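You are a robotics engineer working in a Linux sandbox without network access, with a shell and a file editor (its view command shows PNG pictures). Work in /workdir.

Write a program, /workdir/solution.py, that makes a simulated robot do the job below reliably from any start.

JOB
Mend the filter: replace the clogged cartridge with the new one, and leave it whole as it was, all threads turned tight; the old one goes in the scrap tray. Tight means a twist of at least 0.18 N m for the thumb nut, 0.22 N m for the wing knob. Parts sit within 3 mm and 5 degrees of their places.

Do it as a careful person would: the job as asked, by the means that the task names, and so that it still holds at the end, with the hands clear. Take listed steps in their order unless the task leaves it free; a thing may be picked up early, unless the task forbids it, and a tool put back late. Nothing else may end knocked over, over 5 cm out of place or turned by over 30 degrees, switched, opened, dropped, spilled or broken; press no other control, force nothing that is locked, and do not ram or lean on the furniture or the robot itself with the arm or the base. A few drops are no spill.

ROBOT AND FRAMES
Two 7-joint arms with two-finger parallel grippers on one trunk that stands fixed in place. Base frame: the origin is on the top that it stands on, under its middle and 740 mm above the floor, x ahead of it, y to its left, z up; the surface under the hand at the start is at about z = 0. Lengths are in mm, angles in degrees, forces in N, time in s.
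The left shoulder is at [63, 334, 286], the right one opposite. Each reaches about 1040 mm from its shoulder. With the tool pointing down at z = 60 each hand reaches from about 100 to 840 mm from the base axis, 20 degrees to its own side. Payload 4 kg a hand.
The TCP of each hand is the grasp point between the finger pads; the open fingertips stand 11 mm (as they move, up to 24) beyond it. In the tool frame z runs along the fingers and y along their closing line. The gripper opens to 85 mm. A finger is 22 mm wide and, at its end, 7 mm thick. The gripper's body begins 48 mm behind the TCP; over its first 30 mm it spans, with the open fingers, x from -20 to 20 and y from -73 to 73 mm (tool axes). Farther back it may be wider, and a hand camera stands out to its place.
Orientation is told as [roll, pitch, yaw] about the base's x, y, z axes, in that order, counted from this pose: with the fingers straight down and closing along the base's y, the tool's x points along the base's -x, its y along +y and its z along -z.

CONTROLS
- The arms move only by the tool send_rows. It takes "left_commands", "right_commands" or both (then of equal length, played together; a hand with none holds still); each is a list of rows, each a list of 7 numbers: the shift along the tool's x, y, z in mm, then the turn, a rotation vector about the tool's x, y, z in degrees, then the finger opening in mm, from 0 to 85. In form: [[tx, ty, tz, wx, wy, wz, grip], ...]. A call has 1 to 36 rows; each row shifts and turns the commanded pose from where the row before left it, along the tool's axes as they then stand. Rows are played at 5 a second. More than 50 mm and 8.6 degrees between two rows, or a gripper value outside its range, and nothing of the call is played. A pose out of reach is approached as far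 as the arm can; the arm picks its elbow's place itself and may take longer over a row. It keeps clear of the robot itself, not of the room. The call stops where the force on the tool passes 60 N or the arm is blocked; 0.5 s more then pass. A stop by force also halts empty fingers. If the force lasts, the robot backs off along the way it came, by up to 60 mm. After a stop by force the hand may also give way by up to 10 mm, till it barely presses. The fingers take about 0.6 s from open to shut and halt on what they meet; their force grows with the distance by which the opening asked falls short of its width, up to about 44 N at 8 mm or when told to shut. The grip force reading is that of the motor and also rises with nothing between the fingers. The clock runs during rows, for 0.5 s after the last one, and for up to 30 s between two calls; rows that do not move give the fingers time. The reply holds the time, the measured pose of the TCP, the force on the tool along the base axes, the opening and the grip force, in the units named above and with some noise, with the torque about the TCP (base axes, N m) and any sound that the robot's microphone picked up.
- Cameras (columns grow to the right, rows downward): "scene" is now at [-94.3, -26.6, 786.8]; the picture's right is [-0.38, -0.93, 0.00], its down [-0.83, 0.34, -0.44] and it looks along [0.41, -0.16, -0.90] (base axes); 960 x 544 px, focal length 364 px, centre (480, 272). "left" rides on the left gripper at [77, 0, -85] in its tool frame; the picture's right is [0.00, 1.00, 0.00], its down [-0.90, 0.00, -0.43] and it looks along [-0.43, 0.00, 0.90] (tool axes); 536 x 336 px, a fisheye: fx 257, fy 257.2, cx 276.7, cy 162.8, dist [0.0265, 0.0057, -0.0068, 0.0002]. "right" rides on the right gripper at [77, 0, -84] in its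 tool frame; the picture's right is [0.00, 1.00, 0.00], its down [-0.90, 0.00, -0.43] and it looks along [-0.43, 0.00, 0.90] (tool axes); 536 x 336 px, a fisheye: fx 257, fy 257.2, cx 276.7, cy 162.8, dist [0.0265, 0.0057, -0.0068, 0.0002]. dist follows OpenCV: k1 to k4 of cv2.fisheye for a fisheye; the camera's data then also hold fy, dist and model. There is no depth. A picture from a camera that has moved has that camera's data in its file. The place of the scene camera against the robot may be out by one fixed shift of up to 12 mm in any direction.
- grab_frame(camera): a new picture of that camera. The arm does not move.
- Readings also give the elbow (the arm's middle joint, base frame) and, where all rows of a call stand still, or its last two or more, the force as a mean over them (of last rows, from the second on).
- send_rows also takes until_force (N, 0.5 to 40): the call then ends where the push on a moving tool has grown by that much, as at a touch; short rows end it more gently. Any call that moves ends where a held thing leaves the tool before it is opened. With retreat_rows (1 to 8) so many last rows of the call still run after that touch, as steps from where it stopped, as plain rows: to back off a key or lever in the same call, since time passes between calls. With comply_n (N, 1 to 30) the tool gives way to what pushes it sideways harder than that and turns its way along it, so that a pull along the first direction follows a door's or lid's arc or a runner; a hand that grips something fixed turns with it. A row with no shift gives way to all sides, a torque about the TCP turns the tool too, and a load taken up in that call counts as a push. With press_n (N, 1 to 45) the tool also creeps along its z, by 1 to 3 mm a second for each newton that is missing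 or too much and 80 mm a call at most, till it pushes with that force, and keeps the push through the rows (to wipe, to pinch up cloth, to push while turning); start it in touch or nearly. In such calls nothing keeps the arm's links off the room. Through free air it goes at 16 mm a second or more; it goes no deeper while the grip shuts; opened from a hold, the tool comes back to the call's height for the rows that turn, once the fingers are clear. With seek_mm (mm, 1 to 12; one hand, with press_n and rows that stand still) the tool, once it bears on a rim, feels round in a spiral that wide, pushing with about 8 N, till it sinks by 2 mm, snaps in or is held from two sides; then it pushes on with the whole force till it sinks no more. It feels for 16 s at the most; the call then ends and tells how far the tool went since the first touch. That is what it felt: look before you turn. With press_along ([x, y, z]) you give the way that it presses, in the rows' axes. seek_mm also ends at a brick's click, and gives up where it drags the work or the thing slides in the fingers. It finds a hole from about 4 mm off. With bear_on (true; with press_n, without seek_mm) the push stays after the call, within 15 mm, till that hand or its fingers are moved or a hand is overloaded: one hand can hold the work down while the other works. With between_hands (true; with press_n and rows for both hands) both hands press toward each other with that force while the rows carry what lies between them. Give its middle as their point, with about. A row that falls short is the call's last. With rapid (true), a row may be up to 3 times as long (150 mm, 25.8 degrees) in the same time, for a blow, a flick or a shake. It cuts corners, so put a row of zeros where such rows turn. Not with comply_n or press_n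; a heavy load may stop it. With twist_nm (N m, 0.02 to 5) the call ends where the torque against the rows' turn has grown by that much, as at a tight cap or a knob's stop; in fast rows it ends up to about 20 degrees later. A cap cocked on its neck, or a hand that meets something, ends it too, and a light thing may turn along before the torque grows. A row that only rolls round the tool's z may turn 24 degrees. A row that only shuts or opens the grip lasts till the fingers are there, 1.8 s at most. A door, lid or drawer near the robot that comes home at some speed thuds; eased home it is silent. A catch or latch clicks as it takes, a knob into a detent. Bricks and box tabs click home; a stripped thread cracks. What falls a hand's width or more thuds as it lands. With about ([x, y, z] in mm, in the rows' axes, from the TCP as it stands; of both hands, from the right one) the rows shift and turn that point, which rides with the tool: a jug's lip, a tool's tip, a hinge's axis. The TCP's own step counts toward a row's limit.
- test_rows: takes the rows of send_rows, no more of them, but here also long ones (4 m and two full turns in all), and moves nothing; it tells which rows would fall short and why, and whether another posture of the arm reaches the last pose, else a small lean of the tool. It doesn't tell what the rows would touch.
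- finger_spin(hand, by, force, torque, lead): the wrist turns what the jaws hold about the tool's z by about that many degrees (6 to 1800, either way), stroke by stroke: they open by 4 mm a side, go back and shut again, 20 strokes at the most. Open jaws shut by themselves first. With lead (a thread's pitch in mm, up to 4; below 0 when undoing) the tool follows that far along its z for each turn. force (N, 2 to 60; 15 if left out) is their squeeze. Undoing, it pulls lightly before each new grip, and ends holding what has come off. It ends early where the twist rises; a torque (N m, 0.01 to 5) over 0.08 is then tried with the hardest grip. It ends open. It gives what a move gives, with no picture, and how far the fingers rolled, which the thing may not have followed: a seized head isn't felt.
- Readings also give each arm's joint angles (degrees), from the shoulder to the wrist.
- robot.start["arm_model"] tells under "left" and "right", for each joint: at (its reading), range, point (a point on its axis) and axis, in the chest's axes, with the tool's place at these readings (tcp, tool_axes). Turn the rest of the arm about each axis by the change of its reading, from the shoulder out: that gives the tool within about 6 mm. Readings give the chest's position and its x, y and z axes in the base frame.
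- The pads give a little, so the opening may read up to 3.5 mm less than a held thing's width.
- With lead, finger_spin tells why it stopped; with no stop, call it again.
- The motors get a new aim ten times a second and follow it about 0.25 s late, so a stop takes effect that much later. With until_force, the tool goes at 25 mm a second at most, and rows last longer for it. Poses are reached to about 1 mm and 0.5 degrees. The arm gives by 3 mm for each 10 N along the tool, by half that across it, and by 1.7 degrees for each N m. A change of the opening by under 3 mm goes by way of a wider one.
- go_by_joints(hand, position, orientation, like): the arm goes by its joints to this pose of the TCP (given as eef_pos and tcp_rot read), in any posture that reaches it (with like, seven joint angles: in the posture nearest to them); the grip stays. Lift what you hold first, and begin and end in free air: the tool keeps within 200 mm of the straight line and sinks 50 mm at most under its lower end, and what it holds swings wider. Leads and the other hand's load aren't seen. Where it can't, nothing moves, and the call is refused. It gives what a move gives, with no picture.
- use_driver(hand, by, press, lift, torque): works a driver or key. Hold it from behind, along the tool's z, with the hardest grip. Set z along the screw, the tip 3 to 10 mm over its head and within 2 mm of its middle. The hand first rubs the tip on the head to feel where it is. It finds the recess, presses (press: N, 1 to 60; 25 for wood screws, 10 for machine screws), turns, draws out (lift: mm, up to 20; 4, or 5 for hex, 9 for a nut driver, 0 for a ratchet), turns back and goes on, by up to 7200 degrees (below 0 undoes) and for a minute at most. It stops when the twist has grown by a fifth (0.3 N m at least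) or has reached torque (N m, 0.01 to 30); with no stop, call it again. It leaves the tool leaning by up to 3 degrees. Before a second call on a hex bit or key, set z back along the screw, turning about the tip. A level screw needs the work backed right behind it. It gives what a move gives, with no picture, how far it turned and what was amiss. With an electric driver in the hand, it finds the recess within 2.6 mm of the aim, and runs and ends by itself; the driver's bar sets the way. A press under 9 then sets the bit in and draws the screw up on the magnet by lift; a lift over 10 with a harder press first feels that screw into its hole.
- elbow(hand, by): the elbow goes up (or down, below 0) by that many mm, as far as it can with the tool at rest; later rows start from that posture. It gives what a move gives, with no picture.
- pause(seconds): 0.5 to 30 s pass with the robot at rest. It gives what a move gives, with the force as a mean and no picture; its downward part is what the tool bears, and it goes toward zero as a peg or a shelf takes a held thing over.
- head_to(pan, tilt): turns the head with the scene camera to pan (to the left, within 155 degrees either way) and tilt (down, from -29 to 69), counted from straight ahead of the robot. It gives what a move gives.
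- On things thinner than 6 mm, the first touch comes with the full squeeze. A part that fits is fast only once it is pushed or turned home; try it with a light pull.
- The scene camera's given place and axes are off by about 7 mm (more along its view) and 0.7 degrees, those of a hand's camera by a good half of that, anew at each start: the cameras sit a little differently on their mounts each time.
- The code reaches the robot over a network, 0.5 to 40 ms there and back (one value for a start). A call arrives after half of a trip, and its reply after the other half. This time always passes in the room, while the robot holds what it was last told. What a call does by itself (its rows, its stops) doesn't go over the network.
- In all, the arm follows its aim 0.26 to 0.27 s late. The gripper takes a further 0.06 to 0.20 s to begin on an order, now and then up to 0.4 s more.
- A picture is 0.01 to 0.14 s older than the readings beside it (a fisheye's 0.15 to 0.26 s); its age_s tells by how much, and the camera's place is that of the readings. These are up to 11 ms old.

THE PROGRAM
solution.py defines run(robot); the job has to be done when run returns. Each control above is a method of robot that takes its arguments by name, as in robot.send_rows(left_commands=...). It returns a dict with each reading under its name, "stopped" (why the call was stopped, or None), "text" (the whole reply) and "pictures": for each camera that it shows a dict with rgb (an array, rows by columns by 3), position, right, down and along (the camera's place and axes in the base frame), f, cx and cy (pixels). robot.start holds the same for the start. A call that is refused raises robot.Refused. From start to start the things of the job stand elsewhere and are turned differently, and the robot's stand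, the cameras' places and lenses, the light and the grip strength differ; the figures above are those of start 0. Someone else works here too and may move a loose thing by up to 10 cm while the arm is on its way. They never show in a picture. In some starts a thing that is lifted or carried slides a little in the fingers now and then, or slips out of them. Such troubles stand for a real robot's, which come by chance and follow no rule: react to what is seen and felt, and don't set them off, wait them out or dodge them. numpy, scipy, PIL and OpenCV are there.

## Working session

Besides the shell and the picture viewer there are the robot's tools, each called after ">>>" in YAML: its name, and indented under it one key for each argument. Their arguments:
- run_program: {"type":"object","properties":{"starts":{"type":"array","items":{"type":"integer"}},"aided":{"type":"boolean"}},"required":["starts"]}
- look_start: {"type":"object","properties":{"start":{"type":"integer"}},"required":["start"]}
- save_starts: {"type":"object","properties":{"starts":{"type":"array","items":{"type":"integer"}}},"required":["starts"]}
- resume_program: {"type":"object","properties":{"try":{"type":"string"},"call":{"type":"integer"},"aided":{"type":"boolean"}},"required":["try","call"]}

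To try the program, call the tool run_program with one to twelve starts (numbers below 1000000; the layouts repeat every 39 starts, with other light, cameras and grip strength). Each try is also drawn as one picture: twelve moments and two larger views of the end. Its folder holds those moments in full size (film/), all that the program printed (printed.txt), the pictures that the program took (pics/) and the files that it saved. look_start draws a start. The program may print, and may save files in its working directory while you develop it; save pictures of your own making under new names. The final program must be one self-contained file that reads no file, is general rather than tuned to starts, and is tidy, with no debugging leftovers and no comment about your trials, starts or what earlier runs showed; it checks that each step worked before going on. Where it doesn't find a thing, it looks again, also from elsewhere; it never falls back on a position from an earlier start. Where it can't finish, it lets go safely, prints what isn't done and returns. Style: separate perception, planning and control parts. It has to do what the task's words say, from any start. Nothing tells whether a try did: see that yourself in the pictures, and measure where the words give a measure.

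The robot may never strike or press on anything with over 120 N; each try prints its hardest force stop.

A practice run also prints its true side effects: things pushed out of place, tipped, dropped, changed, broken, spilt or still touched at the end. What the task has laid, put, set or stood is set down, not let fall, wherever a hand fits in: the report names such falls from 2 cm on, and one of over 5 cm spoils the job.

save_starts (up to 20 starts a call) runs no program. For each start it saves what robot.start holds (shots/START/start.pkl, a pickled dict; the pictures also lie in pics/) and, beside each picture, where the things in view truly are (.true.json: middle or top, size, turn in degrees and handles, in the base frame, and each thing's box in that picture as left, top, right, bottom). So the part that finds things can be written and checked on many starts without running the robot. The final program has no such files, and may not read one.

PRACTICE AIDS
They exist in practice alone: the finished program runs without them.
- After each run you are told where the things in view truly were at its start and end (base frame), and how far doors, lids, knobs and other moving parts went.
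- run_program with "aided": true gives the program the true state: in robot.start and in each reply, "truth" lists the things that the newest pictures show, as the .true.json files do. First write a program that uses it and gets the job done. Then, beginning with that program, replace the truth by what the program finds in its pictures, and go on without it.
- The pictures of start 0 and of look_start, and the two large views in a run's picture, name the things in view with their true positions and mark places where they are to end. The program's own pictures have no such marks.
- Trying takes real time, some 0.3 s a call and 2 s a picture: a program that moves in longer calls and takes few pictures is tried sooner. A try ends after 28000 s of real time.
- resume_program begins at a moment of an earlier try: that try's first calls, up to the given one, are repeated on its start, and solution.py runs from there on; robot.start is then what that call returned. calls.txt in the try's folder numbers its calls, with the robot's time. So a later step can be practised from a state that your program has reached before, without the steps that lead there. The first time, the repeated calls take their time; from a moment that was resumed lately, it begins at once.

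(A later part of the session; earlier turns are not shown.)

```bash
cd /workdir; cat src/c_plan.py; cat dev.py; cat mk.py
```

```text
# ======================================================================================
# Planning
# ======================================================================================

class World:
    """What is known of the things. A part that is held, or lost, has no place."""

    UNKNOWN_TOP = 275.0

    def __init__(self):
        self.filter = None
        self.table = None
        self.places = {}
        self.last_known = {}
        self.tight = set()

    def lose(self, part, xy=None):
        place = self.places.pop(part, None)
        self.last_known[part] = place.xy if xy is None else xy

    def things(self, without=None):
        """Everything that is known, with its place."""
        return [(FILTER, self.filter)] + [(part, place) for part, place in self.places.items() if part is not without]

    def on_rod(self, part):
        place = self.places[part]
        return np.linalg.norm(place.xy - self.filter.xy) < 5 and place.tilt < 8

    def is_fitted(self, part):
        seated = self.on_rod(part) and self.places[part].z < part.seat + 3
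        return seated and (part in self.tight or not part.pitch)

    def is_parked(self, part):
        place = self.places[part]
        return place.tilt < 8 and place.z < 3 and self.distance(place.origin, (part,)) > part.radius + 20

    def is_scrapped(self, part):
        middle = self.places[TRAY].inverse.put(self.places[part].put(part.middle))
        return (np.abs(middle[:2]) < np.subtract(TRAY_SIDES, 15)).all() and middle[2] < TRAY.height

    def is_near(self, point, within=650.0):
        return np.linalg.norm(point[:2] - self.filter.xy) < within

    def may_rest_at(self, point):
        """Whether a loose part can lie there: on the table, or higher up on the filter."""
        if point[2] > 0:
            return self.is_near(point, HEAD_RADIUS + 10)
        return self.is_near(point) and self.table.open_radius(point[:2]) > -25

    def blocks(self, without=()):
        """Upright blocks with round corners: (place, half sides, corner radius, top).
        Leaving out the filter leaves out all that is on its rod, but not its plate and barbs."""
        blocks = [(self.filter, PLATE[:2], 0, 10), (self.filter, (97, 9), 0, 26)]
        if FILTER not in without:
            blocks += [(self.filter, (0, 0), HEAD_RADIUS, HEAD_TOP), (self.filter, (0, 0), 4, ROD_TOP)]
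        for part, place in self.places.items():
            if part in without or FILTER in without and self.on_rod(part):
                continue
            points, middle = place.put(part.points), place.put(part.middle)
            radius = np.linalg.norm((points - middle)[:, :2], axis=1).max()
            shape = (TRAY_SIDES, 0) if part is TRAY else ((0, 0), radius)
            blocks.append((Place.upright(middle, 0, place.yaw), *shape, points[:, 2].max()))
        return blocks

    def _asides(self, points, without=()):
        """For each block, how far the points are beside it, and its top."""
        for place, halves, radius, top in self.blocks(without):
            beyond = np.abs((points - place.origin) @ place.axes)[..., :2] - halves
            yield np.linalg.norm(np.maximum(beyond, 0), axis=-1) + np.minimum(beyond.max(-1), 0) - radius, top

    def distance(self, points, without=()):
        """From the points to the nearest thing on the table; below zero within one."""
        unknown = self.table.open_radius(points[..., :2]), self.UNKNOWN_TOP
        distances = []
        for aside, top in [unknown, *self._asides(points, without)]:
            above = points[..., 2] - top
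            outside = np.hypot(np.maximum(aside, 0), np.maximum(above, 0))
            distances.append(outside + np.minimum(np.maximum(aside, above), 0))
        return np.min(distances, 0)

    def headroom(self, points, radii):
        """By how much balls must go up to pass over the table and the known things near them."""
        tops = [np.where(aside < radii + 22, top, 25.0) for aside, top in self._asides(points)]
        return np.max(tops, 0) + 20 + radii - points[..., 2]


TRAVEL = 190.0                                          # the height at which an empty hand gets about
TRAY_LEANS = (OLD.lean, OLD.lean + 10, OLD.lean + 20)   # leaning farther reaches farther
CLOSE_LOOK, WIDE_LOOK = (-48, 0, 176), (25, 0, 300)     # points of the tool's frame that its camera sees well


def raised(pose, z):
    return np.r_[pose[:2], z, pose[3:]]


def densify(routes, step, angle):
    """Poses along routes (..., waypoints, 5), at most `step` mm and `angle` degrees apart."""
    poses = []
    for start, end in zip(np.moveaxis(routes, -2, 0), np.moveaxis(routes, -2, 0)[1:]):
        change = end - start
        count = max(np.linalg.norm(change[..., :3], axis=-1).max() / step,
                    np.linalg.norm(change[..., 3:], axis=-1).max() / angle)
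        poses += [start + share * change for share in np.linspace(0, 1, int(np.ceil(count - 1e-6)) + 1)[1:]]
    return np.stack(poses or [routes[..., -1, :]], -2)


def approaches(goal, leans=(0,), yaw=0.0, period=0.0, point=(0, 0, 0)):
    """Poses that bring a point of the tool to the goal, at each lean and each yaw that fits."""
    yaws, leans = (grid.ravel() for grid in np.meshgrid(yaw + np.arange(0, 360, period or 15.0), leans))
    return np.c_[goal - tool_axes(yaws, leans) @ np.array(point, float), yaws, leans]


def viewpoints(spot, table, close):
    """Poses from which the hand's camera sees a spot, and their penalties. The wrist is to stay over the table."""
    poses = approaches([*spot, 20], (0, 20, 35, 50), point=WIDE_LOOK)
    penalties = 8 * np.abs(poses[:, 4] - 35)
    if close:
        near = approaches([*spot, 30], (0, 25, 45), point=CLOSE_LOOK)
        poses, penalties = np.vstack([near, poses]), np.r_[6 * near[:, 4], 400 + penalties]
    wrists = (poses[:, :3] - 200 * tool_axes(poses[:, 3], poses[:, 4])[..., 2])[:, :2]
    return poses, penalties + 2000 * ((table.open_radius(wrists) < 0) | (wrists[:, 0] < 0))


def usual_grasps(part, place):
    return approaches([*place.xy, place.z + part.grip], (part.lean,), place.yaw, part.period)


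def righting_lean(part, place, poses):
    """The lean at which a part, taken at these poses, comes upright. One that is upside down goes onto its side."""
    axis = place.axes[:, 2]
    by = np.degrees(np.arctan2(-heading(poses[..., 3]) @ axis[:2], axis[2]))
    return poses[..., 4] + wrap(by - 30) + 30 - part.lying * place.is_upturned


def releasing_lean(part, righting):
    """As near to the righting lean as the table lets the hand come."""
    return np.clip(righting, -30, 65 if part.grip < 50 else 80)


def recovering_grasps(part, place):
    """Grasps for a part that lies anyhow, each one's penalty, and the width that they hold.
    The fingers close across the part's axis, so that a change of lean stands it up."""
    toppled = place.tilt > 50
    height, aside, width = (place.is_upturned and part.rim or part.handle) if toppled else (part.grip, 0, part.width)
    tip = finger_tip(width)
    yaw = place.yaw + 90 * toppled if part.period and abs(place.tilt - 90) > 60 else bearing(place.axes[:, 2])
    period = 180.0 if part.period or abs(place.tilt - 90) < 80 else 0.0
    poses = np.vstack([approaches(place.put([0, 0, height]), (-40, -30, -15, 0, 15, 35, 45, 60), yaw, period,
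                                  (0, side, (tip - 9) * toppled)) for side in {aside, -aside}])
    lean, ground = np.radians(poses[:, 4]), max(place.lowest(part.points), 0.0)
    poses[:, 2] = np.maximum(poses[:, 2], ground + 1.5 + tip * np.cos(lean) + 11 * np.abs(np.sin(lean)))
    righting = righting_lean(part, place, poses)
    if not toppled:
        return poses, 15 * np.abs(righting - part.lean), width
    left_over = np.abs(righting - releasing_lean(part, righting))
    too_wide = (2 * part.radius > 85) * np.maximum(np.abs(righting) - 95, 0)
    return poses, 0.5 * np.abs(righting) + 8 * np.maximum(left_over - 15, 0) + 200 * too_wide, width


class Planner:
    """Chooses among routes for one arm by following each with the arm's model."""

    UNFIT = 6000.0      # a route that costs more would hit something or leave the arm's reach
    RISKY = 1200.0      # a route that costs more is not worth a picture
    CRAMPED = 600.0     # a route that costs more is taken slowly
    STROKE = 180.0

    def __init__(self, kinematics, world, robot_balls):
        self.kinematics, self.world, self.robot_balls = kinematics, world, robot_balls

    def costs(self, joints, routes, without=()):
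        """For each route: nearness to joint limits and obstacles, elbow swing, and turning time."""
        kinematics, count = self.kinematics, len(routes)
        joints = np.tile(joints, (count, 1))
        spare, clear, miss, swing = np.full(count, 99.0), np.full(count, 99.0), np.zeros(count), np.zeros(count)
        for poses in densify(routes, 45, 20).transpose(1, 0, 2):
            joints = kinematics.follow(kinematics.follow(joints, poses), poses)
            tcp, balls = kinematics.balls(joints)
            room = np.minimum(joints - kinematics.limits[:, 0], kinematics.limits[:, 1] - joints)
            bent_wrist = joints[:, 5] * np.sign(kinematics.zero[5]) + 5
            spare = np.minimum.reduce([spare, bent_wrist, (room * [1, 1, 1, 3, 1, 1.5, 1]).min(1)])
            miss = np.maximum(miss, np.linalg.norm(tcp - poses[:, :3], axis=1))
            clear = np.minimum(clear, self._clearance(balls, without))
            swing = np.maximum(swing, np.abs(kinematics.elbow_swing(joints)))
        turning = np.abs(np.diff(routes[..., 3:], axis=1)).sum((1, 2))
        return (4 * np.maximum(20 - spare, 0) ** 2 + 0.5 * np.maximum(35 - clear, 0) ** 2
                + 60 * np.maximum(-clear, 0) + 200 * np.maximum(miss - 3, 0)
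                + 0.01 * np.maximum(swing - 100, 0) ** 2 + 0.1 * turning
                + joints ** 2 @ [0.001, 0, 0.001, 0, 0.005, 0, 0.003])

    def joints_after(self, joints, route):
        joints = joints[None]
        for pose in densify(route, 20, 8):
            joints = self.kinematics.follow(self.kinematics.follow(joints, pose[None]), pose[None])
        return joints[0]

    def _clearance(self, balls, without):
        centres, radii, hand = balls[..., :3], balls[..., 3], len(Kinematics.HAND)
        gaps = [self.world.distance(centres, without) - radii, centres[:, 4:, 2] - radii[:, 4:] + 15]
        for own, others in ((balls, self.robot_balls), (balls[:, :hand], self.kinematics.base_balls())):
            between = np.linalg.norm(own[..., None, :3] - others[:, :3], axis=-1) - own[..., 3:] - others[:, 3]
            gaps.append(between.min(-1) - 10)
        return np.concatenate(gaps, 1).min(1)

    def route(self, joints, here, ends, without=(), penalties=None, load=None):
        """The best way up, across, and down to one of the end poses, and its cost.
        Without penalties, the first of the ends has the lean that is liked best.
        A load, given as points in the tool's frame, is carried as low as the things on the way allow."""
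        penalties = 8 * np.abs(ends[:, 4] - ends[0, 4]) if penalties is None else penalties
        turns = (ends[:, 3] - here[3]) % 360 - [[0], [360]]
        ways, rows = np.nonzero(np.abs(turns) < 340)
        ends, penalties = np.c_[ends[rows, :3], here[3] + turns[ways, rows], ends[rows, 4]], penalties[rows]
        count = 3 if load is None else 3 + int(np.linalg.norm(ends[:, :2] - here[:2], axis=1).max() / 30)
        floor = np.array([-np.inf, -np.inf, TRAVEL if load is None else 0.0, -np.inf, -np.inf])
        across = np.linspace(np.maximum(here, floor), np.maximum(ends, floor), count, axis=1)
        if abs(here[4]) + np.abs(ends[:, 4]).max() > 5:
            upright = across.copy()
            upright[..., 4] *= np.abs(np.linspace(-1, 1, count))
            across, ends, penalties = np.vstack([across, upright]), np.tile(ends, (2, 1)), np.tile(penalties, 2)
        if load is not None:
            balls = np.vstack([Kinematics.HAND, np.c_[load, np.zeros(len(load))]])
            centres = balls[:, :3] @ tool_axes(across[..., 3], across[..., 4]).swapaxes(-1, -2) + across[..., None, :3]
            least = across[..., 2] + self.world.headroom(centres, balls[:, 3]).max(-1)
            across[..., 2] = np.maximum(across[..., 2], ndimage.maximum_filter1d(least, 3, axis=1))
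        routes = np.concatenate([across, ends[:, None]], 1)
        costs = self.costs(joints, routes, without) + penalties
        return np.vstack([here, routes[costs.argmin()]]), costs.min()

    def stroke_end(self, joints, here, way):
        """The yaw at which half-turn strokes one way (+1 undoes) had best end."""
        ends = here[3] + way * np.arange(0, 1.2 * self.STROKE, 15.0)
        routes = np.array([[here] + [[*here[:3], end - way * back, 0] for back in (0, self.STROKE, self.STROKE / 2)]
                           for end in ends])
        return ends[self.costs(joints, routes, (FILTER,)).argmin()]

    def parking_spots(self, part):
        """Bare spots near the filter where the arm can work on the part from above, the best first."""
        world = self.world
        spots = np.vstack([world.filter.xy + radius * heading(np.arange(0, 360, 10.0))
                           for radius in np.arange(130, 460, 20)])
        low, high = (np.c_[spots, np.full(len(spots), z)] for z in (0.0, 85.0))
        fixed = np.vstack([self.robot_balls, self.kinematics.base_balls()])
        fixed = fixed[fixed[:, 2] < 350]
        from_robot = (np.linalg.norm(spots[:, None] - fixed[:, :2], axis=-1) - fixed[:, 3]).min(1)
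        reach = np.linalg.norm(spots - self.kinematics.shoulder[:2], axis=1)
        shortfalls = [part.radius + 55 - world.distance(low), part.radius + 70 - world.distance(high),
                      130 - from_robot, 130 - world.table.open_radius(spots), 330 - reach, reach - 640,
                      100 - spots[:, 0], 3 * (part.radius + 25 - world.table.bare_radius(spots))]
        costs = np.linalg.norm(spots - world.filter.xy, axis=1) + 4 * np.maximum(shortfalls, 0).sum(0)
        return spots[np.argsort(costs + 5000 * (shortfalls[0] > 25))]

    def parking(self, joints, here, part, middle, z, lean, load, shunned):
        """The poses that bring a held part's middle over the best spot that the arm gets to with ease."""
        tried, taken = [], list(shunned)
        for spot in self.parking_spots(part):
            if all(np.linalg.norm(spot - other) > 70 for other in taken):
                ends = approaches([*spot, 0], (lean,), point=middle)
                ends[:, 2] = z
                tried.append((self.route(joints, here, ends, load=load)[1], ends))
                taken.append(spot)
                if tried[-1][0] < 250 or len(tried) == 8:
                    break
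        return min(tried, key=lambda pair: pair[0])[1]

    def job_cost(self, joints, here):
        """How hard it is for this arm to reach the filter, the tray and the new cartridge."""
        places = self.world.places
        route, total = self.route(joints, here, usual_grasps(NUT, places[NUT]), (FILTER,))
        joints, here = self.joints_after(joints, route), route[-1]
        total = 4 * total + self.route(joints, here, usual_grasps(OLD, places[OLD]), (FILTER,))[1]
        for part, leans in ((TRAY, TRAY_LEANS), (NEW, (NEW.lean,))):
            if part in places:
                ends = approaches([*places[part].xy, NEW.grip], leans)
                total += self.route(joints, here, ends, (part, FILTER))[1]
        return total


# ---------------- development hooks (not part of the final program) ----------------
import pickle as _pk, time as _time, sys as _sys
import builtins as _b
np.set_printoptions(precision=1, suppress=True, linewidth=200, legacy='1.25')
_dbg = []
def print(*a):
    line = ' '.join(map(str, a)).replace('array', ''); _dbg.append(line)
    if line.startswith(('Stopped', 'real', '!')): _b.print(line[:200])
    if len(_dbg) % 20 == 0: open('debug.txt', 'w').write('\n'.join(_dbg) + '\n')
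_call = Link.call
_state = {'last': {}, 'n': 0, 'rel': None, 'job': None, 'log': [], 'inspect': 0}
_NAMES = {'bowl': 'filter bowl'}
def _dev_call(self, control, **arguments):
    reply = _call(self, control, **arguments)
    _state['n'] += 1
    job = _state['job']
    T = {t['name']: t for t in reply.get('truth', []) if 'centre' in t}
    held = job.hand.holding if job and job.hand else None
    if reply.get('stopped') and 'until_force' not in arguments and 'twist_nm' not in arguments or reply.get('heard') or 'out of reach' in reply.get('text', '') and control != 'elbow':
        print(f"    [call {_state['n']} {control}] stopped={str(reply.get('stopped'))[:150]} heard={reply.get('heard')}", [l[:120] for l in reply['text'].split('\n') if 'out of reach' in l])
    for name, t in T.items():
        old = _state['last'].get(name)
        if held and name == _NAMES.get(held.name, held.name):
            h = job.hand
            rel = h.place.inverse.put(t['centre']) - h.held.put(held.middle)
            if _state['rel'] is None or _state['rel'][0] != name or np.abs(rel - _state['rel'][1]).max() > 2:
                print(f"    [call {_state['n']} t={self.reading['clock']}] in hand {name}: off {rel.round(1)} tilt {t['tilt']} tcp z {h.position[2]} gap {h.gap}")
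                _state['rel'] = (name, rel)
        elif old and (np.linalg.norm(np.subtract(t['centre'], old['centre'])) > 8 or abs(t['tilt'] - old['tilt']) > 3):
            print(f"    [call {_state['n']} t={self.reading['clock']}] MOVED {name}: {old['centre']} -> {t['centre']} tilt {t['tilt']} yaw {t['yaw']}", job.hand.position if job.hand else '')
        _state['last'][name] = t
    if control == 'grab_frame':
        f = _sys._getframe(3)
        if f.f_code.co_name == 'view': _spot = f.f_locals['spot']; f = f.f_back
        else: _spot = None
        W = job.world
        _state['log'].append(dict(n=_state['n'], camera=arguments['camera'], pic=reply['pictures'][arguments['camera']],
            reading={k: v for k, v in self.reading.items() if k not in ('pictures', 'text', 'truth')}, truth=dict(_state['last']),
            held=held and held.name, mount=job.eyes.mount.copy(), where=f.f_code.co_name + '/' + f.f_back.f_code.co_name,
            spot=_spot, things=W.filter and [(p.name, q.origin, q.axes) for p, q in W.things()],
            part=getattr(f.f_locals.get('part'), 'name', None), side=job.hand and job.hand.side))
    return reply
Link.call = _dev_call
_played = Hand.played
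def _dev_played(self, rows, stopped):
    aim = self.aim
    for row in rows:
        aim = aim.nudged(np.array(row[:6]))
    shift, angle = aim.apart(self.place)
    if not stopped and (shift > 7 or angle > 3.5):
        print(f"    [call {_state['n']}] {self.side} off aim {shift:.1f} mm {angle:.1f} deg, {len(rows)} rows, q {self.joints}")
    _played(self, rows, stopped)
Hand.played = _dev_played
_init = Job.__init__
def _dev_init(self, robot):
    _init(self, robot); _state['job'] = self
    _state['last'].update({t['name']: t for t in robot.start.get('truth', []) if 'centre' in t})
    _state['rng'] = np.random.default_rng(int(abs(robot.start['pictures'].get('scene', {'position': [0]})['position'][0]) * 1000 + abs(robot.start['left_eef_pos'][0]) * 10))
Job.__init__ = _dev_init
_steps = Job.steps
def _dev_steps(self):
    def wrap_step(index, step):
        def go():
            _state['step'] = index
            if self.hand:
                W = self.world
                _pk.dump(dict(n=_state['n'], side=self.hand.side, mount=self.eyes.mount, filter=(W.filter.origin, W.filter.axes), table=W.table.__dict__,
                    tight=[p.name for p in W.tight], places={p.name: (q.origin, q.axes) for p, q in W.places.items()}, opening=self.hand.opening, scene=self.scene.view.picture, shidden=self.scene.hidden, last=_state['last']), open(f'state{index}.pkl', 'wb'))
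                print(f'    [state{index} saved after call {_state["n"]}]')
            step()
        return go
    steps = [(name, wrap_step(i, step)) for i, (name, step) in enumerate(_steps(self))]
    if RESUME:
        S = _pk.load(open(f'/workdir/runs/{RESUME[0]}/state{RESUME[1]}.pkl', 'rb')); W = self.world
        P = {p.name: p for p in (KNOB, BOWL, NUT, OLD, NEW, TRAY)}
        self.hand = self.hands[S['side'] == 'right']; self.hand.opening = S['opening']
        self.eyes.mount = S['mount']
        if 'scene' in S: self.scene = Picture(View(S['scene']), S['shidden'])
        W.filter = Place(*S['filter']); W.table = TableMap.__new__(TableMap); W.table.__dict__.update(S['table'])
        W.tight = {P[n] for n in S['tight']}; W.places = {P[n]: Place(*q) for n, q in S['places'].items()}
        self.planner = self.planner_for(self.hand); _state['n'] = S['n']; _state['last'].update(S['last'])
        steps = steps[RESUME[1]:RESUME[2]]
    return steps
Job.steps = _dev_steps
RESUME = None
_run = run
def run(robot):
    t = _time.time()
    try:
        _run(robot)
    finally:
        _pk.dump(_state['log'], open('log.pkl', 'wb'))
        print('real time', round(_time.time() - t), 'calls', _state['n'], 'clock', _state['job'].link.reading['clock'], 'slips', sum('slipped' in l for l in _dbg), 'seeks', sum('it sank' in l for l in _dbg))
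        open('debug.txt', 'w').write('\n'.join(_dbg) + '\n')
import sys,glob
src=''.join(open(f).read() for f in sorted(glob.glob('src/[a-y]_*.py')))
open('core.py','w').write(src)
extra=''.join(open(f).read() for f in sys.argv[1:] if f!='-')
if len(sys.argv)>1: open('solution.py','w').write(src+extra)
```

```bash
cd /workdir; sed -n 1,340p src/d_control.py
```

```text
# ======================================================================================
# Control
# ======================================================================================

class Link:
    """The robot, and the newest of each of its readings."""

    def __init__(self, robot):
        self.robot, self.reading = robot, dict(robot.start)

    def call(self, control, **arguments):
        try:
            reply = getattr(self.robot, control)(**arguments)
        except self.robot.Refused as refusal:
            raise NoWay(f"{control} was refused: {refusal}") from refusal
        self.reading.update(reply)
        return reply


class Hand:
    """Moves one arm and its fingers. Rows count from the commanded pose, which `aim` keeps track of."""

    ROWS = 36                                       # in one call
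    STEP, SLOW, TURN, ROLL = 40.0, 15.0, 7.5, 22.5  # mm and degrees in one row
    UP = [0.0, -5.0, 0.0, 60.0, 0.0, 85.0, 0.0]     # joint angles: the elbow upright, the hand high over the table

    def __init__(self, link, side):
        self.link, self.side = link, side
        self.kinematics = Kinematics(link.reading, side)
        self.aim = self.place
        self.opening = 85.0
        self.holding = None
        self.held = None        # the place of the held part in the tool's frame
        self.held_gap = 0.0

    def _read(self, name):
        return np.array(self.link.reading[f"{self.side}_{name}"], float)

    position = property(lambda self: self._read("eef_pos"))
    force = property(lambda self: self._read("contact_force"))
    torque = property(lambda self: self._read("wrist_torque"))
    joints = property(lambda self: self._read("joint angles"))
    gap = property(lambda self: float(self._read("finger_gap")))
    place = property(lambda self: Place(self.position, turn("xyz", self._read("tcp_rot")) @ tool_axes(0, 0)))
    pose = property(lambda self: self.aim.tool_pose)

    def balls(self):
        return np.vstack([self.kinematics.balls(self.joints[None])[1][0], self.kinematics.base_balls()])

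    def hold(self, part, place):
        self.holding, self.held, self.held_gap = part, self.place.inverse @ place, self.gap

    def load(self):
        """Points of the held part and of the fingertips, in the tool's frame."""
        if not self.holding:
            return None
        points = np.vstack([self.holding.points[::2], np.outer([0, 1, 2], self.holding.middle)])
        return np.vstack([self.held.put(points), rectangle(11, self.gap / 2, finger_tip(self.gap), 1)])

    def hang(self, lean):
        """How far the held part, or a fingertip, is under the TCP at this lean."""
        return -(self.load() @ tool_axes(0, lean)[2]).min()

    def still(self, count=1):
        return [[0.0] * 6 + [self.opening]] * count

    def rows_through(self, poses):
        last, rows = self.aim, []
        for pose in poses:
            place = Place.of_tool(pose)
            spin = Rotation.from_matrix(last.axes.T @ place.axes).as_rotvec(degrees=True)
            rows.append([*map(float, (place.origin - last.origin) @ last.axes), *map(float, spin), self.opening])
            last = place
        return rows

    def roll_rows(self, yaw_by, rise=0.0, rate=ROLL):
        count = int(np.ceil(abs(yaw_by) / rate - 0.02))
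        return [[0.0, 0.0, float(-rise / count), 0.0, 0.0, float(-yaw_by / count), self.opening] for _ in range(count)]

    def grip_rows(self, opening):
        self.opening = float(opening)
        return self.still()

    def played(self, rows, stopped):
        """Moves the aim on by the rows; after a stop or a shortfall it begins anew where the tool is."""
        for row in rows:
            self.aim = self.aim.nudged(np.array(row[:6]))
        shift, angle = self.aim.apart(self.place)
        if stopped or shift > 7 or angle > 3.5:
            self.aim = self.place

    def send(self, rows, **limits):
        """Plays the rows; tells whether something stopped them."""
        stopped = self.link.call("send_rows", **{f"{self.side}_commands": rows}, **limits)["stopped"]
        self.played(rows, stopped or "press_n" in limits)
        if self.holding and ("left the tool" in (stopped or "") or self.gap < self.held_gap / 2 - 2):
            part, self.holding = self.holding, None
            raise Lost(f"the {part.name} slipped from the fingers")
        return bool(stopped)

    def path(self, waypoints, step, angle=TURN):
        """Poses from here through the waypoints."""
        here = self.pose
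        here[3] = waypoints[0][3] + wrap(here[3] - waypoints[0][3])
        return densify(np.array([here, *waypoints]), step, angle)

    def follow(self, waypoints, step=STEP):
        """Goes through free air, and slows down at the end."""
        poses = self.path(waypoints, step)
        if len(poses) > 1:
            poses = np.vstack([poses[:-1], poses[-1] + np.outer([0.4, 0.12, 0], poses[-2] - poses[-1])])
        for _ in range(len(poses) // self.ROWS + 4):
            if self.send(self.rows_through(poses[:self.ROWS])):
                raise NoWay(f"the {self.side} arm was stopped on its way")
            last, poses = poses[:self.ROWS][-1], poses[self.ROWS:]
            if np.abs(wrap(self.pose - last)).max() > 0.5:
                poses = np.vstack([self.path([last], step / 2, self.TURN / 2), poses])
            elif not len(poses):
                return
        raise NoWay(f"the {self.side} arm fell short of its aim")

    def settle(self, pose, within=0.6):
        """In free air: goes to the pose, and takes up what the move leaves over."""
        goal = Place.of_tool(pose)
        if max(goal.apart(self.aim)) > 0.3:
            self.send(self.rows_through(self.path([pose], 8, 4)))
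        for _ in range(3):
            shift, angle = goal.apart(self.place)
            if shift < within and angle < max(within, 0.8):
                return
            self.aim = self.place
            self.send(self.rows_through(self.path([pose], 8, 4)))

    def feel(self, pose, force):
        """Goes slowly to the pose; tells whether it met something on the way."""
        poses = self.path([pose], 4)
        return any(self.send(self.rows_through(poses[first:first + self.ROWS]), until_force=force)
                   for first in range(0, len(poses), self.ROWS))

    def seek_down(self, width):
        """Feels round for the hole under the held part, and pushes it in."""
        self.send(self.still(4), press_n=8, seek_mm=width, press_along=[float(value) for value in -self.aim.axes[2]])

    def grip(self, opening):
        self.holding = None
        self.send(self.grip_rows(opening))

    def raise_elbow(self):
        if abs(self.kinematics.elbow_swing(self.joints[None])[0]) > 80 and abs(self.joints[6]) < 130:
            self.link.call("elbow", hand=self.side, by=400)

    def rise(self, z, step=STEP):
        if self.position[2] < z - 1:
            self.follow([raised(self.pose, z)], step)

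    def stand_up(self):
        """Takes the arm out of the way, into a posture from which it moves with ease. Tells whether it moved."""
        if np.abs(self.joints - self.UP).max() < 5:
            return False
        with contextlib.suppress(NoWay):
            self.rise(World.UNKNOWN_TOP + 75)
        tcp, axes, _, _ = self.kinematics.forward(np.array([self.UP]))
        angles = Rotation.from_matrix(axes[0] @ tool_axes(0, 0).T).as_euler("xyz", degrees=True)
        with contextlib.suppress(NoWay):
            self.link.call("go_by_joints", hand=self.side, position=tcp[0].tolist(), orientation=angles.tolist(),
                           like=self.UP)
        self.aim = self.place
        return True


class Eyes:
    """Takes pictures, with the cameras' errors taken out and the robot masked."""

    def __init__(self, link, hands):
        self.link, self.hands = link, hands
        self.mount = np.zeros(6)

    def _grab(self, camera):
        return self.link.call("grab_frame", camera=camera)["pictures"][camera]

    def scene(self):
        view = View(self._grab("scene"))
        balls = np.vstack([stand_balls(), *(hand.balls() for hand in self.hands)])
        return Picture(view, view.behind(balls + [0, 0, 0, 8]))

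    def from_hand(self, hand):
        self.link.call("pause", seconds=0.5)
        view = View(self._grab(hand.side), self.mount)
        others = [other.balls() for other in self.hands if other is not hand]
        hidden = view.behind(np.vstack([stand_balls(), hand.kinematics.base_balls(), *others]))
        hidden |= view.covered(finger_solids(hand.gap), hand.place, 2)
        if hand.holding:
            hidden |= view.covered(hand.holding.solids, hand.place @ hand.held, 8)
        return Picture(view, hidden | view.beyond_lens())


class Job:
    """Takes the filter apart, swaps the cartridge and builds it up again."""

    MOVES = 20      # at the most, for one step of the job

    def __init__(self, robot):
        self.link = Link(robot)
        self.hands = [Hand(self.link, side) for side in ("left", "right")]
        self.eyes = Eyes(self.link, self.hands)
        self.world = World()
        self.hand = self.planner = self.scene = None
        self.failed_poses = []

    def steps(self):
        world = self.world
        return [("find the filter", self.survey),
                ("take off the wing knob", lambda: self.bring(KNOB, self.park, world.is_parked)),
                ("take off the bowl", lambda: self.bring(BOWL, self.park, world.is_parked)),
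                ("take off the thumb nut", lambda: self.bring(NUT, self.park, world.is_parked)),
                ("put the clogged cartridge in the scrap tray", self.discard),
                ("fit the new cartridge", lambda: self.bring(NEW, self.put_on, world.is_fitted)),
                ("turn the thumb nut tight", lambda: self.bring(NUT, self.put_on, world.is_fitted)),
                ("fit the bowl", lambda: self.bring(BOWL, self.put_on, world.is_fitted)),
                ("turn the wing knob tight", lambda: self.bring(KNOB, self.put_on, world.is_fitted)),
                ("draw back", lambda: self.hand.stand_up())]

    def bring(self, part, put, is_done):
        """Does what comes next for the part, wherever it has got to, till it is where it belongs."""
        hand, world = self.hand, self.world
        for _ in range(self.MOVES):
            try:
                if hand.holding:
                    put(part)
                elif part not in world.places:
                    self.search(part)
                    if not (is_done(part) or world.on_rod(part)):
                        self.recover(part)
                elif is_done(part):
                    return
                elif world.on_rod(part):
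                    self.take_off(part)
                else:
                    self.pick_up(part)
            except Lost as loss:
                print(f"  {loss}")
                world.lose(part, hand.position[:2])
                hand.grip(part.opening)
                hand.rise(TRAVEL, 20)
            except NoWay as hindrance:
                print(f"  {hindrance}")
                if not hand.holding:
                    hand.stand_up()
        raise Trouble(f"the {part.name} could not be brought to its place")

    def discard(self):
        self.find(TRAY)
        self.bring(OLD, self.scrap, self.world.is_scrapped)

    def let_go(self):
        """After a failure: sets down what is held and takes the hand away."""
        hand = self.hand
        if hand.holding:
            self.park(hand.holding)
        hand.grip(max(hand.opening, min(hand.gap + 12, 85)))
        hand.stand_up()

    # ---- getting about ----

    def planner_for(self, hand):
        others = [other.balls() for other in self.hands if other is not hand]
        return Planner(hand.kinematics, self.world, np.vstack([stand_balls(), *others]))

    def go_over(self, ends, hover=0.0, without=(), penalties=None, limit=Planner.UNFIT):
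        """Brings the hand over the best of the end poses, an empty one to the height `hover`. Gives that end."""
        hand = self.hand
        penalties = 8 * np.abs(ends[:, 4] - ends[0, 4]) if penalties is None else penalties
        for failed in self.failed_poses:
            alike = np.abs(np.c_[ends[:, :3] - failed[:3], wrap(ends[:, 3:] - failed[3:])]) < [20, 20, 20, 25, 12]
            penalties = penalties + 400 * alike.all(1)
        if not hand.holding:
            hand.raise_elbow()
        route, cost = self.planner.route(hand.joints, hand.pose, ends, without, penalties, hand.load())
        if cost > Planner.RISKY and not hand.holding and hand.stand_up():
            route, cost = self.planner.route(hand.joints, hand.pose, ends, without, penalties)
        print(f"  route to {np.round(route[-1])} cost {cost:.0f}", route[:, 2].round() if hand.holding else '')
        if cost > limit:
            raise NoWay("there is no safe way for the arm")
        if hand.holding:
            hand.rise(route[1, 2], 12)
        way = route[2:-1] if hand.holding else [*route[:-1], raised(route[-1], max(hover, route[-1, 2]))]
        try:
            hand.follow(way, Hand.STEP if cost < Planner.CRAMPED else Hand.SLOW)
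        except NoWay:
            self.failed_poses.append(route[-1])
            raise
        hand.settle(way[-1], 1.5)
        return route[-1]

    def view(self, spot, close=False, shunned=()):
        """A picture of the spot from a yaw unlike the shunned ones; None if the arm cannot get there."""
        hand = self.hand
        ends, penalties = viewpoints(spot, self.world.table, close)
        fresh = (np.abs(wrap(ends[:, [3]] - shunned)) > 70).all(1)
        try:
            self.go_over(ends[fresh], penalties=penalties[fresh], limit=Planner.RISKY)
        except NoWay:
            return None
        return self.eyes.from_hand(hand)

    # ---- finding things ----

    def survey(self):
        """Finds the filter, the tray and the new cartridge, and chooses the arm that does the job."""
        world = self.world
        for hand in self.hands:
            hand.stand_up()
        for pan in (0, 45, -45, 90, -90):
            self.link.call("head_to", pan=pan, tilt=60)
            self.scene = self.eyes.scene()
            found = self.scene.find_filter()
            if found:
                break
        else:
            raise Trouble("the filter is nowhere in sight")
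        self.note_filter(found, found.yaw)
        self.map_table()
        self.hand = min(self.hands, key=lambda hand: self.planner_for(hand).job_cost(hand.joints, hand.pose))
        self.planner = self.planner_for(self.hand)
        self.calibrate()
        self.scene.view.position += world.filter.origin - found.origin
        self.map_table()
        for part in (TRAY, NEW):
            if part not in world.places:
                self.find(part)
                world.table = TableMap(self.scene, world.things())

    def note_filter(self, place, knob_yaw):
        self.world.filter = place
        self.world.places = {part: Place.upright(place.xy, part.seat, knob_yaw) for part in (OLD, NUT, BOWL, KNOB)}

    def stands_free(self, part, place):
        """Whether the scene picture shows nothing else close round the place, which rules out the leaflet's drawings."""
```

```bash
cd /workdir; sed -n 340,670p src/d_control.py
```

```text
        """Whether the scene picture shows nothing else close round the place, which rules out the leaflet's drawings."""
        return TableMap(self.scene, self.world.things(part) + [(part, place)]).open_radius(place.xy) > 55

    def map_table(self):
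        """Maps the table, with the tray and the new cartridge if the scene picture shows them."""
        world = self.world
        for part, least in ((TRAY, 0.3), (NEW, 0.5)):
            finder = Finder(part, [self.scene], world.things())
            for place, score in finder.ranked(finder.guesses(world.is_near), Finder.ON_TABLE, least):
                print(f"  scene: {part.name}", place.xy.round(), round(score, 2))
                if self.stands_free(part, place):
                    world.places[part] = place
                    break
        world.table = TableMap(self.scene, world.things())

    def calibrate(self):
        """Looks at the filter from several sides, which gives its axis and the hand camera's error."""
        hand = self.hand
        pose = self.go_over(approaches([*self.world.filter.xy, 195]), 270, (FILTER,))
        pictures = [self.eyes.from_hand(hand)]
        guess = pictures[0].find_filter() or self.world.filter
        hand.follow([np.r_[guess.xy, pose[2:]]])
        end = self.planner.stroke_end(hand.joints, hand.pose, 1)
        for yaw_by in (end - hand.pose[3], -180, 90):
            hand.send(hand.roll_rows(yaw_by) + hand.still())
            pictures.append(self.eyes.from_hand(hand))
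        self.go_over(approaches([*guess.xy, 190], (OLD.lean,)), without=(FILTER,))
        pictures.append(self.eyes.from_hand(hand))
        place, knob, self.eyes.mount, quality = calibrate(pictures, guess)
        print(f"  filter {place.xy.round(2)} knob {knob.yaw:.1f} mount {self.eyes.mount.round(2)} {quality:.2f}")
        if quality < 0.4:
            raise Trouble("the filter could not be made out from close by")
        self.note_filter(place, knob.yaw)

    def look(self, part, within):
        """Looks for a part that should stand on the table under the hand. If it does not, it is lost."""
        world = self.world
        thought = Place.upright(world.places[part].xy, 0.0, world.places[part].yaw)
        finder = Finder(part, [self.eyes.from_hand(self.hand)], world.things(part))
        guesses = finder.guesses(lambda point: np.linalg.norm(point - thought.origin) < within)
        fits = finder.ranked([thought, *guesses], Finder.ON_TABLE, 0.0)
        print(f"  hand: {part.name}", [(place.xy.round(1), round(score, 2)) for place, score in fits[:2]])
        if fits[0][1] < 0.55:
            return world.lose(part)
        world.places[part] = fits[0][0]
        return fits[0][0]

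    def glances(self, centre):
        """Wide pictures of a spot, and then of the table all round it."""
        around = centre + 250 * heading(np.arange(0, 360, 60.0))
        return filter(None, map(self.view, [centre, *around[self.world.table.open_radius(around) > -60]]))

    def find(self, part):
        """Finds a thing that stands on the table, from where it is thought to be or from the filter."""
        world = self.world
        thought = [world.places[part]] if part in world.places else []
        for picture in self.glances((thought or [world.filter])[0].xy):
            finder = Finder(part, [picture], world.things(part))
            guesses = thought + finder.guesses(world.is_near)
            for place, score in finder.ranked(guesses, Finder.ON_TABLE, 0.5 if part is TRAY else 0.75):
                print(f"  find: {part.name}", place.xy.round(1), round(score, 2))
                if world.may_rest_at(place.origin * [1, 1, 0]) or self.stands_free(part, place):
                    world.places[part] = place
                    return
        raise Trouble(f"the {part.name} is nowhere in sight")

    def sightings(self, part):
        """Spots where a lost part may be: where it last was, then where wide pictures show its like."""
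        world = self.world
        centre = world.last_known[part]
        yield centre
        for picture in self.glances(centre):
            finder = Finder(part, [picture], world.things(), alike_only=True)
            fits = finder.ranked(finder.guesses(world.may_rest_at, toppled=True), Finder.ANYHOW, 0.4)
            print(f"  glance: {part.name}", [(place.xy.round(), round(score, 2)) for place, score in fits[:4]])
            yield from (place.put(part.middle)[:2] for place, _ in fits[:6])
        yield world.filter.xy

    def search(self, part):
        self.hand.opening, inspected = 85.0, []
        for spot in self.sightings(part):
            if all(np.linalg.norm(spot - other) > 40 for other in inspected):
                inspected.append(spot)
                if self.inspect(part, spot):
                    return
        raise Trouble(f"the {part.name} is nowhere in sight")

    def inspect(self, part, spot):
        """Looks at a spot from three sides; tells whether the part is there, and notes how it lies."""
        world, pictures, yaws = self.world, [], []
        while len(pictures) < 3 and (picture := self.view(spot, True, yaws)):
            pictures.append(picture)
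            yaws.append(self.hand.pose[3])
        if not pictures:
            return False
        fits = locate(part, pictures, spot, world.things(), world.may_rest_at)
        print(f"  inspect: {part.name}", [(place.put(part.middle).round(), round(place.tilt), round(score, 2)) for place, score in fits[:6]])
        if fits and fits[0][1] > 0.55:
            world.places[part] = fits[0][0]
        return part in world.places

    # ---- handling parts ----

    def grasp(self, part, pose, place, widths):
        """Goes down round the part and shuts the fingers; tells whether they hold something that wide."""
        hand, opening = self.hand, self.hand.opening
        blocked = hand.feel(pose, 10)
        if not blocked:
            hand.settle(pose)
        if hand.position[2] < pose[2] + 5:
            hand.grip(0)
            if widths[0] < hand.gap < widths[1]:
                hand.hold(part, place)
                del self.world.places[part]
                return True
        self.failed_poses.append(pose)
        hand.grip(opening)
        hand.rise(TRAVEL, 20)
        self.world.lose(part)
        return False

    def lift(self):
        hand = self.hand
        if hand.feel(raised(hand.pose, hand.pose[2] + 30), 18):
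            raise Lost(f"the {hand.holding.name} is caught")

    def pick_up(self, part):
        """Takes a part that stands on the table, after a look from above and one from close by."""
        hand, thought = self.hand, self.world.places[part]
        hand.opening = max(part.opening, 66.0)
        pose = self.go_over(usual_grasps(part, thought), max(125, part.grip + 60), (part,))

        def aim(place, z):
            yaw = pose[3] + (wrap(place.yaw - pose[3], part.period) if part.period else 0.0)
            return np.array([*place.xy, z, yaw, part.lean])

        place = self.look(part, 150)
        if place is None or np.linalg.norm(place.xy - thought.xy) > 25:
            return
        near = aim(place, part.height + 28)
        hand.follow([raised(near, hand.pose[2]), near], Hand.SLOW)
        hand.settle(near, 1.0)
        place = self.look(part, 12)
        if place and np.linalg.norm(place.xy - near[:2]) < 8:
            hand.opening = part.opening
            hand.settle(aim(place, near[2]))
            self.grasp(part, aim(place, part.grip), place, (part.width - 4, part.width + 4))

    def recover(self, part):
        """Takes a part that lies anyhow. Unless that gives the usual hold, it turns the part and sets it down."""
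        hand, place = self.hand, self.world.places[part]
        ends, penalties, width = recovering_grasps(part, place)
        hand.opening = part.opening if place.tilt < 50 else min(width + 26, 85)
        pose = self.go_over(ends, TRAVEL, (part,), penalties)
        hand.settle(raised(pose, hand.pose[2]))
        if self.grasp(part, pose, place, (min(width - 5, 10), 70)):
            self.lift()
            if place.tilt > 5 or pose[4] != part.lean:
                self.park(part, releasing_lean(part, righting_lean(part, place, pose)))

    def set_down(self, pose):
        """Lowers the held part till it bears, and lets go; tells whether it got down as far as the pose."""
        hand, part = self.hand, self.hand.holding
        hand.feel(raised(pose, pose[2] - 10), 4)
        arrived = hand.position[2] < pose[2] + 14
        if arrived:
            hand.grip(np.clip(hand.gap + 14, 33, 85))
            if part.rim and pose[4] > 30:
                hand.follow([hand.pose + [*(35 * heading(pose[3])), 5, 0, 0]], Hand.SLOW)
        else:
            self.failed_poses.append(pose)
        hand.rise(max(pose[2] + 45, part.height + 30), 20)
        return arrived

    def park(self, part, lean=None):
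        """Sets the held part down on a bare spot of the table. If it does not stand there, it has to be looked at."""
        hand, lean = self.hand, part.lean if lean is None else lean
        for _ in range(4):
            ends = self.planner.parking(hand.joints, hand.pose, part, hand.held.put(part.middle), hand.hang(lean),
                                        lean, hand.load(), [pose[:2] for pose in self.failed_poses])
            pose = self.go_over(ends)
            place = Place.of_tool(pose) @ hand.held
            if self.set_down(pose):
                self.world.places[part] = Place.upright(place.put(part.middle), 0.0, pose[3])
                if place.tilt > 50:
                    self.world.lose(part)
                return
        raise Trouble(f"there is no bare spot for the {part.name}")

    def scrap(self, part):
        """Sets the held part down in the tray, and looks whether the tray was where it was thought to be."""
        hand, world = self.hand, self.world
        tray = world.places[TRAY]
        ends = approaches([*tray.xy, TRAY_FLOOR + part.grip], TRAY_LEANS, tray.yaw, TRAY.period)
        pose = self.go_over(ends, without=(TRAY,))
        if self.set_down(raised(pose, TRAY_FLOOR + hand.hang(pose[4]))):
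            world.places[part] = Place.upright(pose, TRAY_FLOOR)
        self.find(TRAY)
        if part in world.places and not world.is_scrapped(part):
            world.lose(part)

    def take_off(self, part):
        """Takes a part off the rod."""
        hand, world = self.hand, self.world
        place = Place.upright(world.filter.xy, max(world.places[part].z, part.seat), world.places[part].yaw)
        hand.opening = part.opening
        pose = self.go_over(usual_grasps(part, place), 180, (FILTER,))
        near = raised(pose, place.z + part.height + 26)
        hand.follow([near], Hand.SLOW)
        hand.settle(near)
        if self.grasp(part, pose, place, (part.width - 4, part.width + 4)):
            world.tight.discard(part)
            if part.pitch:
                self.unscrew(part, place.z - part.seat)
            self.lift()

    def put_on(self, part):
        """Brings the held part over the rod and down to its place, and turns it tight if it has a thread."""
        hand, world = self.hand, self.world
        hang = hand.hang(part.lean)
        foot = hand.held.origin * [1, 0, 1]
        ends = approaches([*world.filter.xy, part.seat + part.travel], (part.lean,), point=foot)
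        pose = self.go_over(ends, without=(FILTER,))
        near = raised(pose, part.entry + hang + 10)
        hand.follow([near], Hand.SLOW)
        hand.settle(near)
        hand.feel(raised(pose, pose[2] - 5), 5)
        print(f"  {part.name} stops {hand.position[2] - pose[2]:.1f} over its place")
        if hand.position[2] > pose[2] + 1.5:
            hand.seek_down(6)
            print(f"  {part.name} stops {hand.position[2] - pose[2]:.1f} over its place")
        proud = hand.position[2] - pose[2]
        if proud > 6.5:
            self.lift()
            self.park(part)
            return
        sure = self.screw_on(part) if part.pitch else proud < 2.5
        hand.grip(part.opening)
        hand.rise(180, 25)
        world.places[part] = Place.upright(world.filter.xy, part.seat, hand.pose[3])
        if not sure:
            world.lose(part)

    # ---- threads ----

    def regrip(self, part, risen, end, way):
        """Lets go, centres on the rod and goes back half a turn if need be.
        Gives the rows that grip again, and how far the stroke then has to go."""
        hand = self.hand
        hand.holding = None
        z = part.seat + part.grip + np.clip(risen, 0, part.travel)
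        centred = np.array([*self.world.filter.xy, z, hand.pose[3], 0.0])
        to_go = wrap(way * (end - centred[3]) - 90) + 90
        back = Planner.STROKE if to_go < 70 else 0.0
        hand.send(hand.grip_rows(part.opening) + hand.rows_through([centred]) + hand.roll_rows(-way * back))
        hand.aim.origin += 0.7 * (hand.position - hand.aim.origin)
        centred[3] = hand.pose[3]
        return hand.rows_through([centred]) + hand.grip_rows(0), to_go + back

    def check_grip(self, part):
        if abs(self.hand.gap - part.width) > 5:
            raise Lost(f"the fingers do not hold the {part.name}")

    def unscrew(self, part, risen):
        """Half turns with a light pull, till the part follows the pull."""
        hand = self.hand
        end = self.planner.stroke_end(hand.joints, hand.pose, 1)
        hand.holding, rows, to_go = None, [], max(end - hand.pose[3], 20.0)
        for _ in range(round(2 * part.travel / part.pitch) + 10):
            lead = part.pitch * to_go / 360
            risen += lead
            pull = 2.5 * min(to_go / 180, 1) if risen > 0.7 * part.travel else 0.0
            hand.send(rows + hand.roll_rows(to_go, lead + pull) + hand.still(3 if pull else 0))
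            self.check_grip(part)
            print(f"  risen {risen:.2f} z {hand.position[2]} F {hand.force} gap {hand.gap}")
            if pull and hand.force[2] > -3 and not hand.feel(raised(hand.pose, hand.pose[2] + 7), 7):
                hand.hold(part, Place.upright(hand.position, hand.position[2] - part.grip, hand.pose[3]))
                return
            rows, to_go = self.regrip(part, risen, end, 1)
        raise Trouble(f"the {part.name} does not come off its thread")

    def screw_on(self, part):
        """Half turns down the thread till the twist rises; tells whether the part came home and is tight."""
        hand, risen, jams = self.hand, part.travel, 0
        end = self.planner.stroke_end(hand.joints, hand.pose, -1)
        for _ in range(round(2 * part.travel / part.pitch) + 10):
            rows, to_go = self.regrip(part, risen, end, -1)
            yaw = hand.pose[3]
            rows += hand.roll_rows(-to_go, -part.pitch * to_go / 360 - 0.8, 12 if risen < part.pitch else Hand.ROLL)
            met = hand.send(rows, twist_nm=0.2)
            self.check_grip(part)
            risen -= part.pitch * (wrap(yaw - hand.pose[3] - 120) + 120) / 360
            print(f"  left {risen:.2f} z {hand.position[2]} F {hand.force} T {hand.torque} gap {hand.gap} {met}")
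            if met and risen > 1.2 * part.pitch:
                jams += 1
                if jams == 3:
                    break
            elif met and self.tighten(part, end):
                self.world.tight.add(part)
                return True
        return False

    def tighten(self, part, end):
        """With a fresh grip, turns slowly on to twice the twist that is asked for."""
        hand = self.hand
        hand.send(self.regrip(part, 0.0, end, -1)[0] + hand.still(3))
        self.check_grip(part)
        yaw = hand.pose[3]
        missing = float(np.clip(2 * part.twist - hand.torque[2], 1.2 * part.twist, 2.6 * part.twist))
        stopped = hand.send(hand.roll_rows(-66, 0, 2) + hand.still(3), twist_nm=missing)
        print(f"  tight {stopped} {missing:.2f} after {wrap(yaw - hand.pose[3]):.0f} gap {hand.gap}", hand.torque)
        return stopped or abs(hand.torque[2]) > 1.5 * part.twist


def run(robot):
    job = Job(robot)
    steps = job.steps()
    for index, (name, step) in enumerate(steps):
        print(f"{name} ({job.link.reading['clock']:.0f} s)")
        try:
            step()
        except Trouble as trouble:
            print(f"Stopped: {trouble}. Not done: {'; '.join(name for name, _ in steps[index:])}.")
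            if job.hand:
                with contextlib.suppress(Trouble):
                    job.let_go()
            return
```

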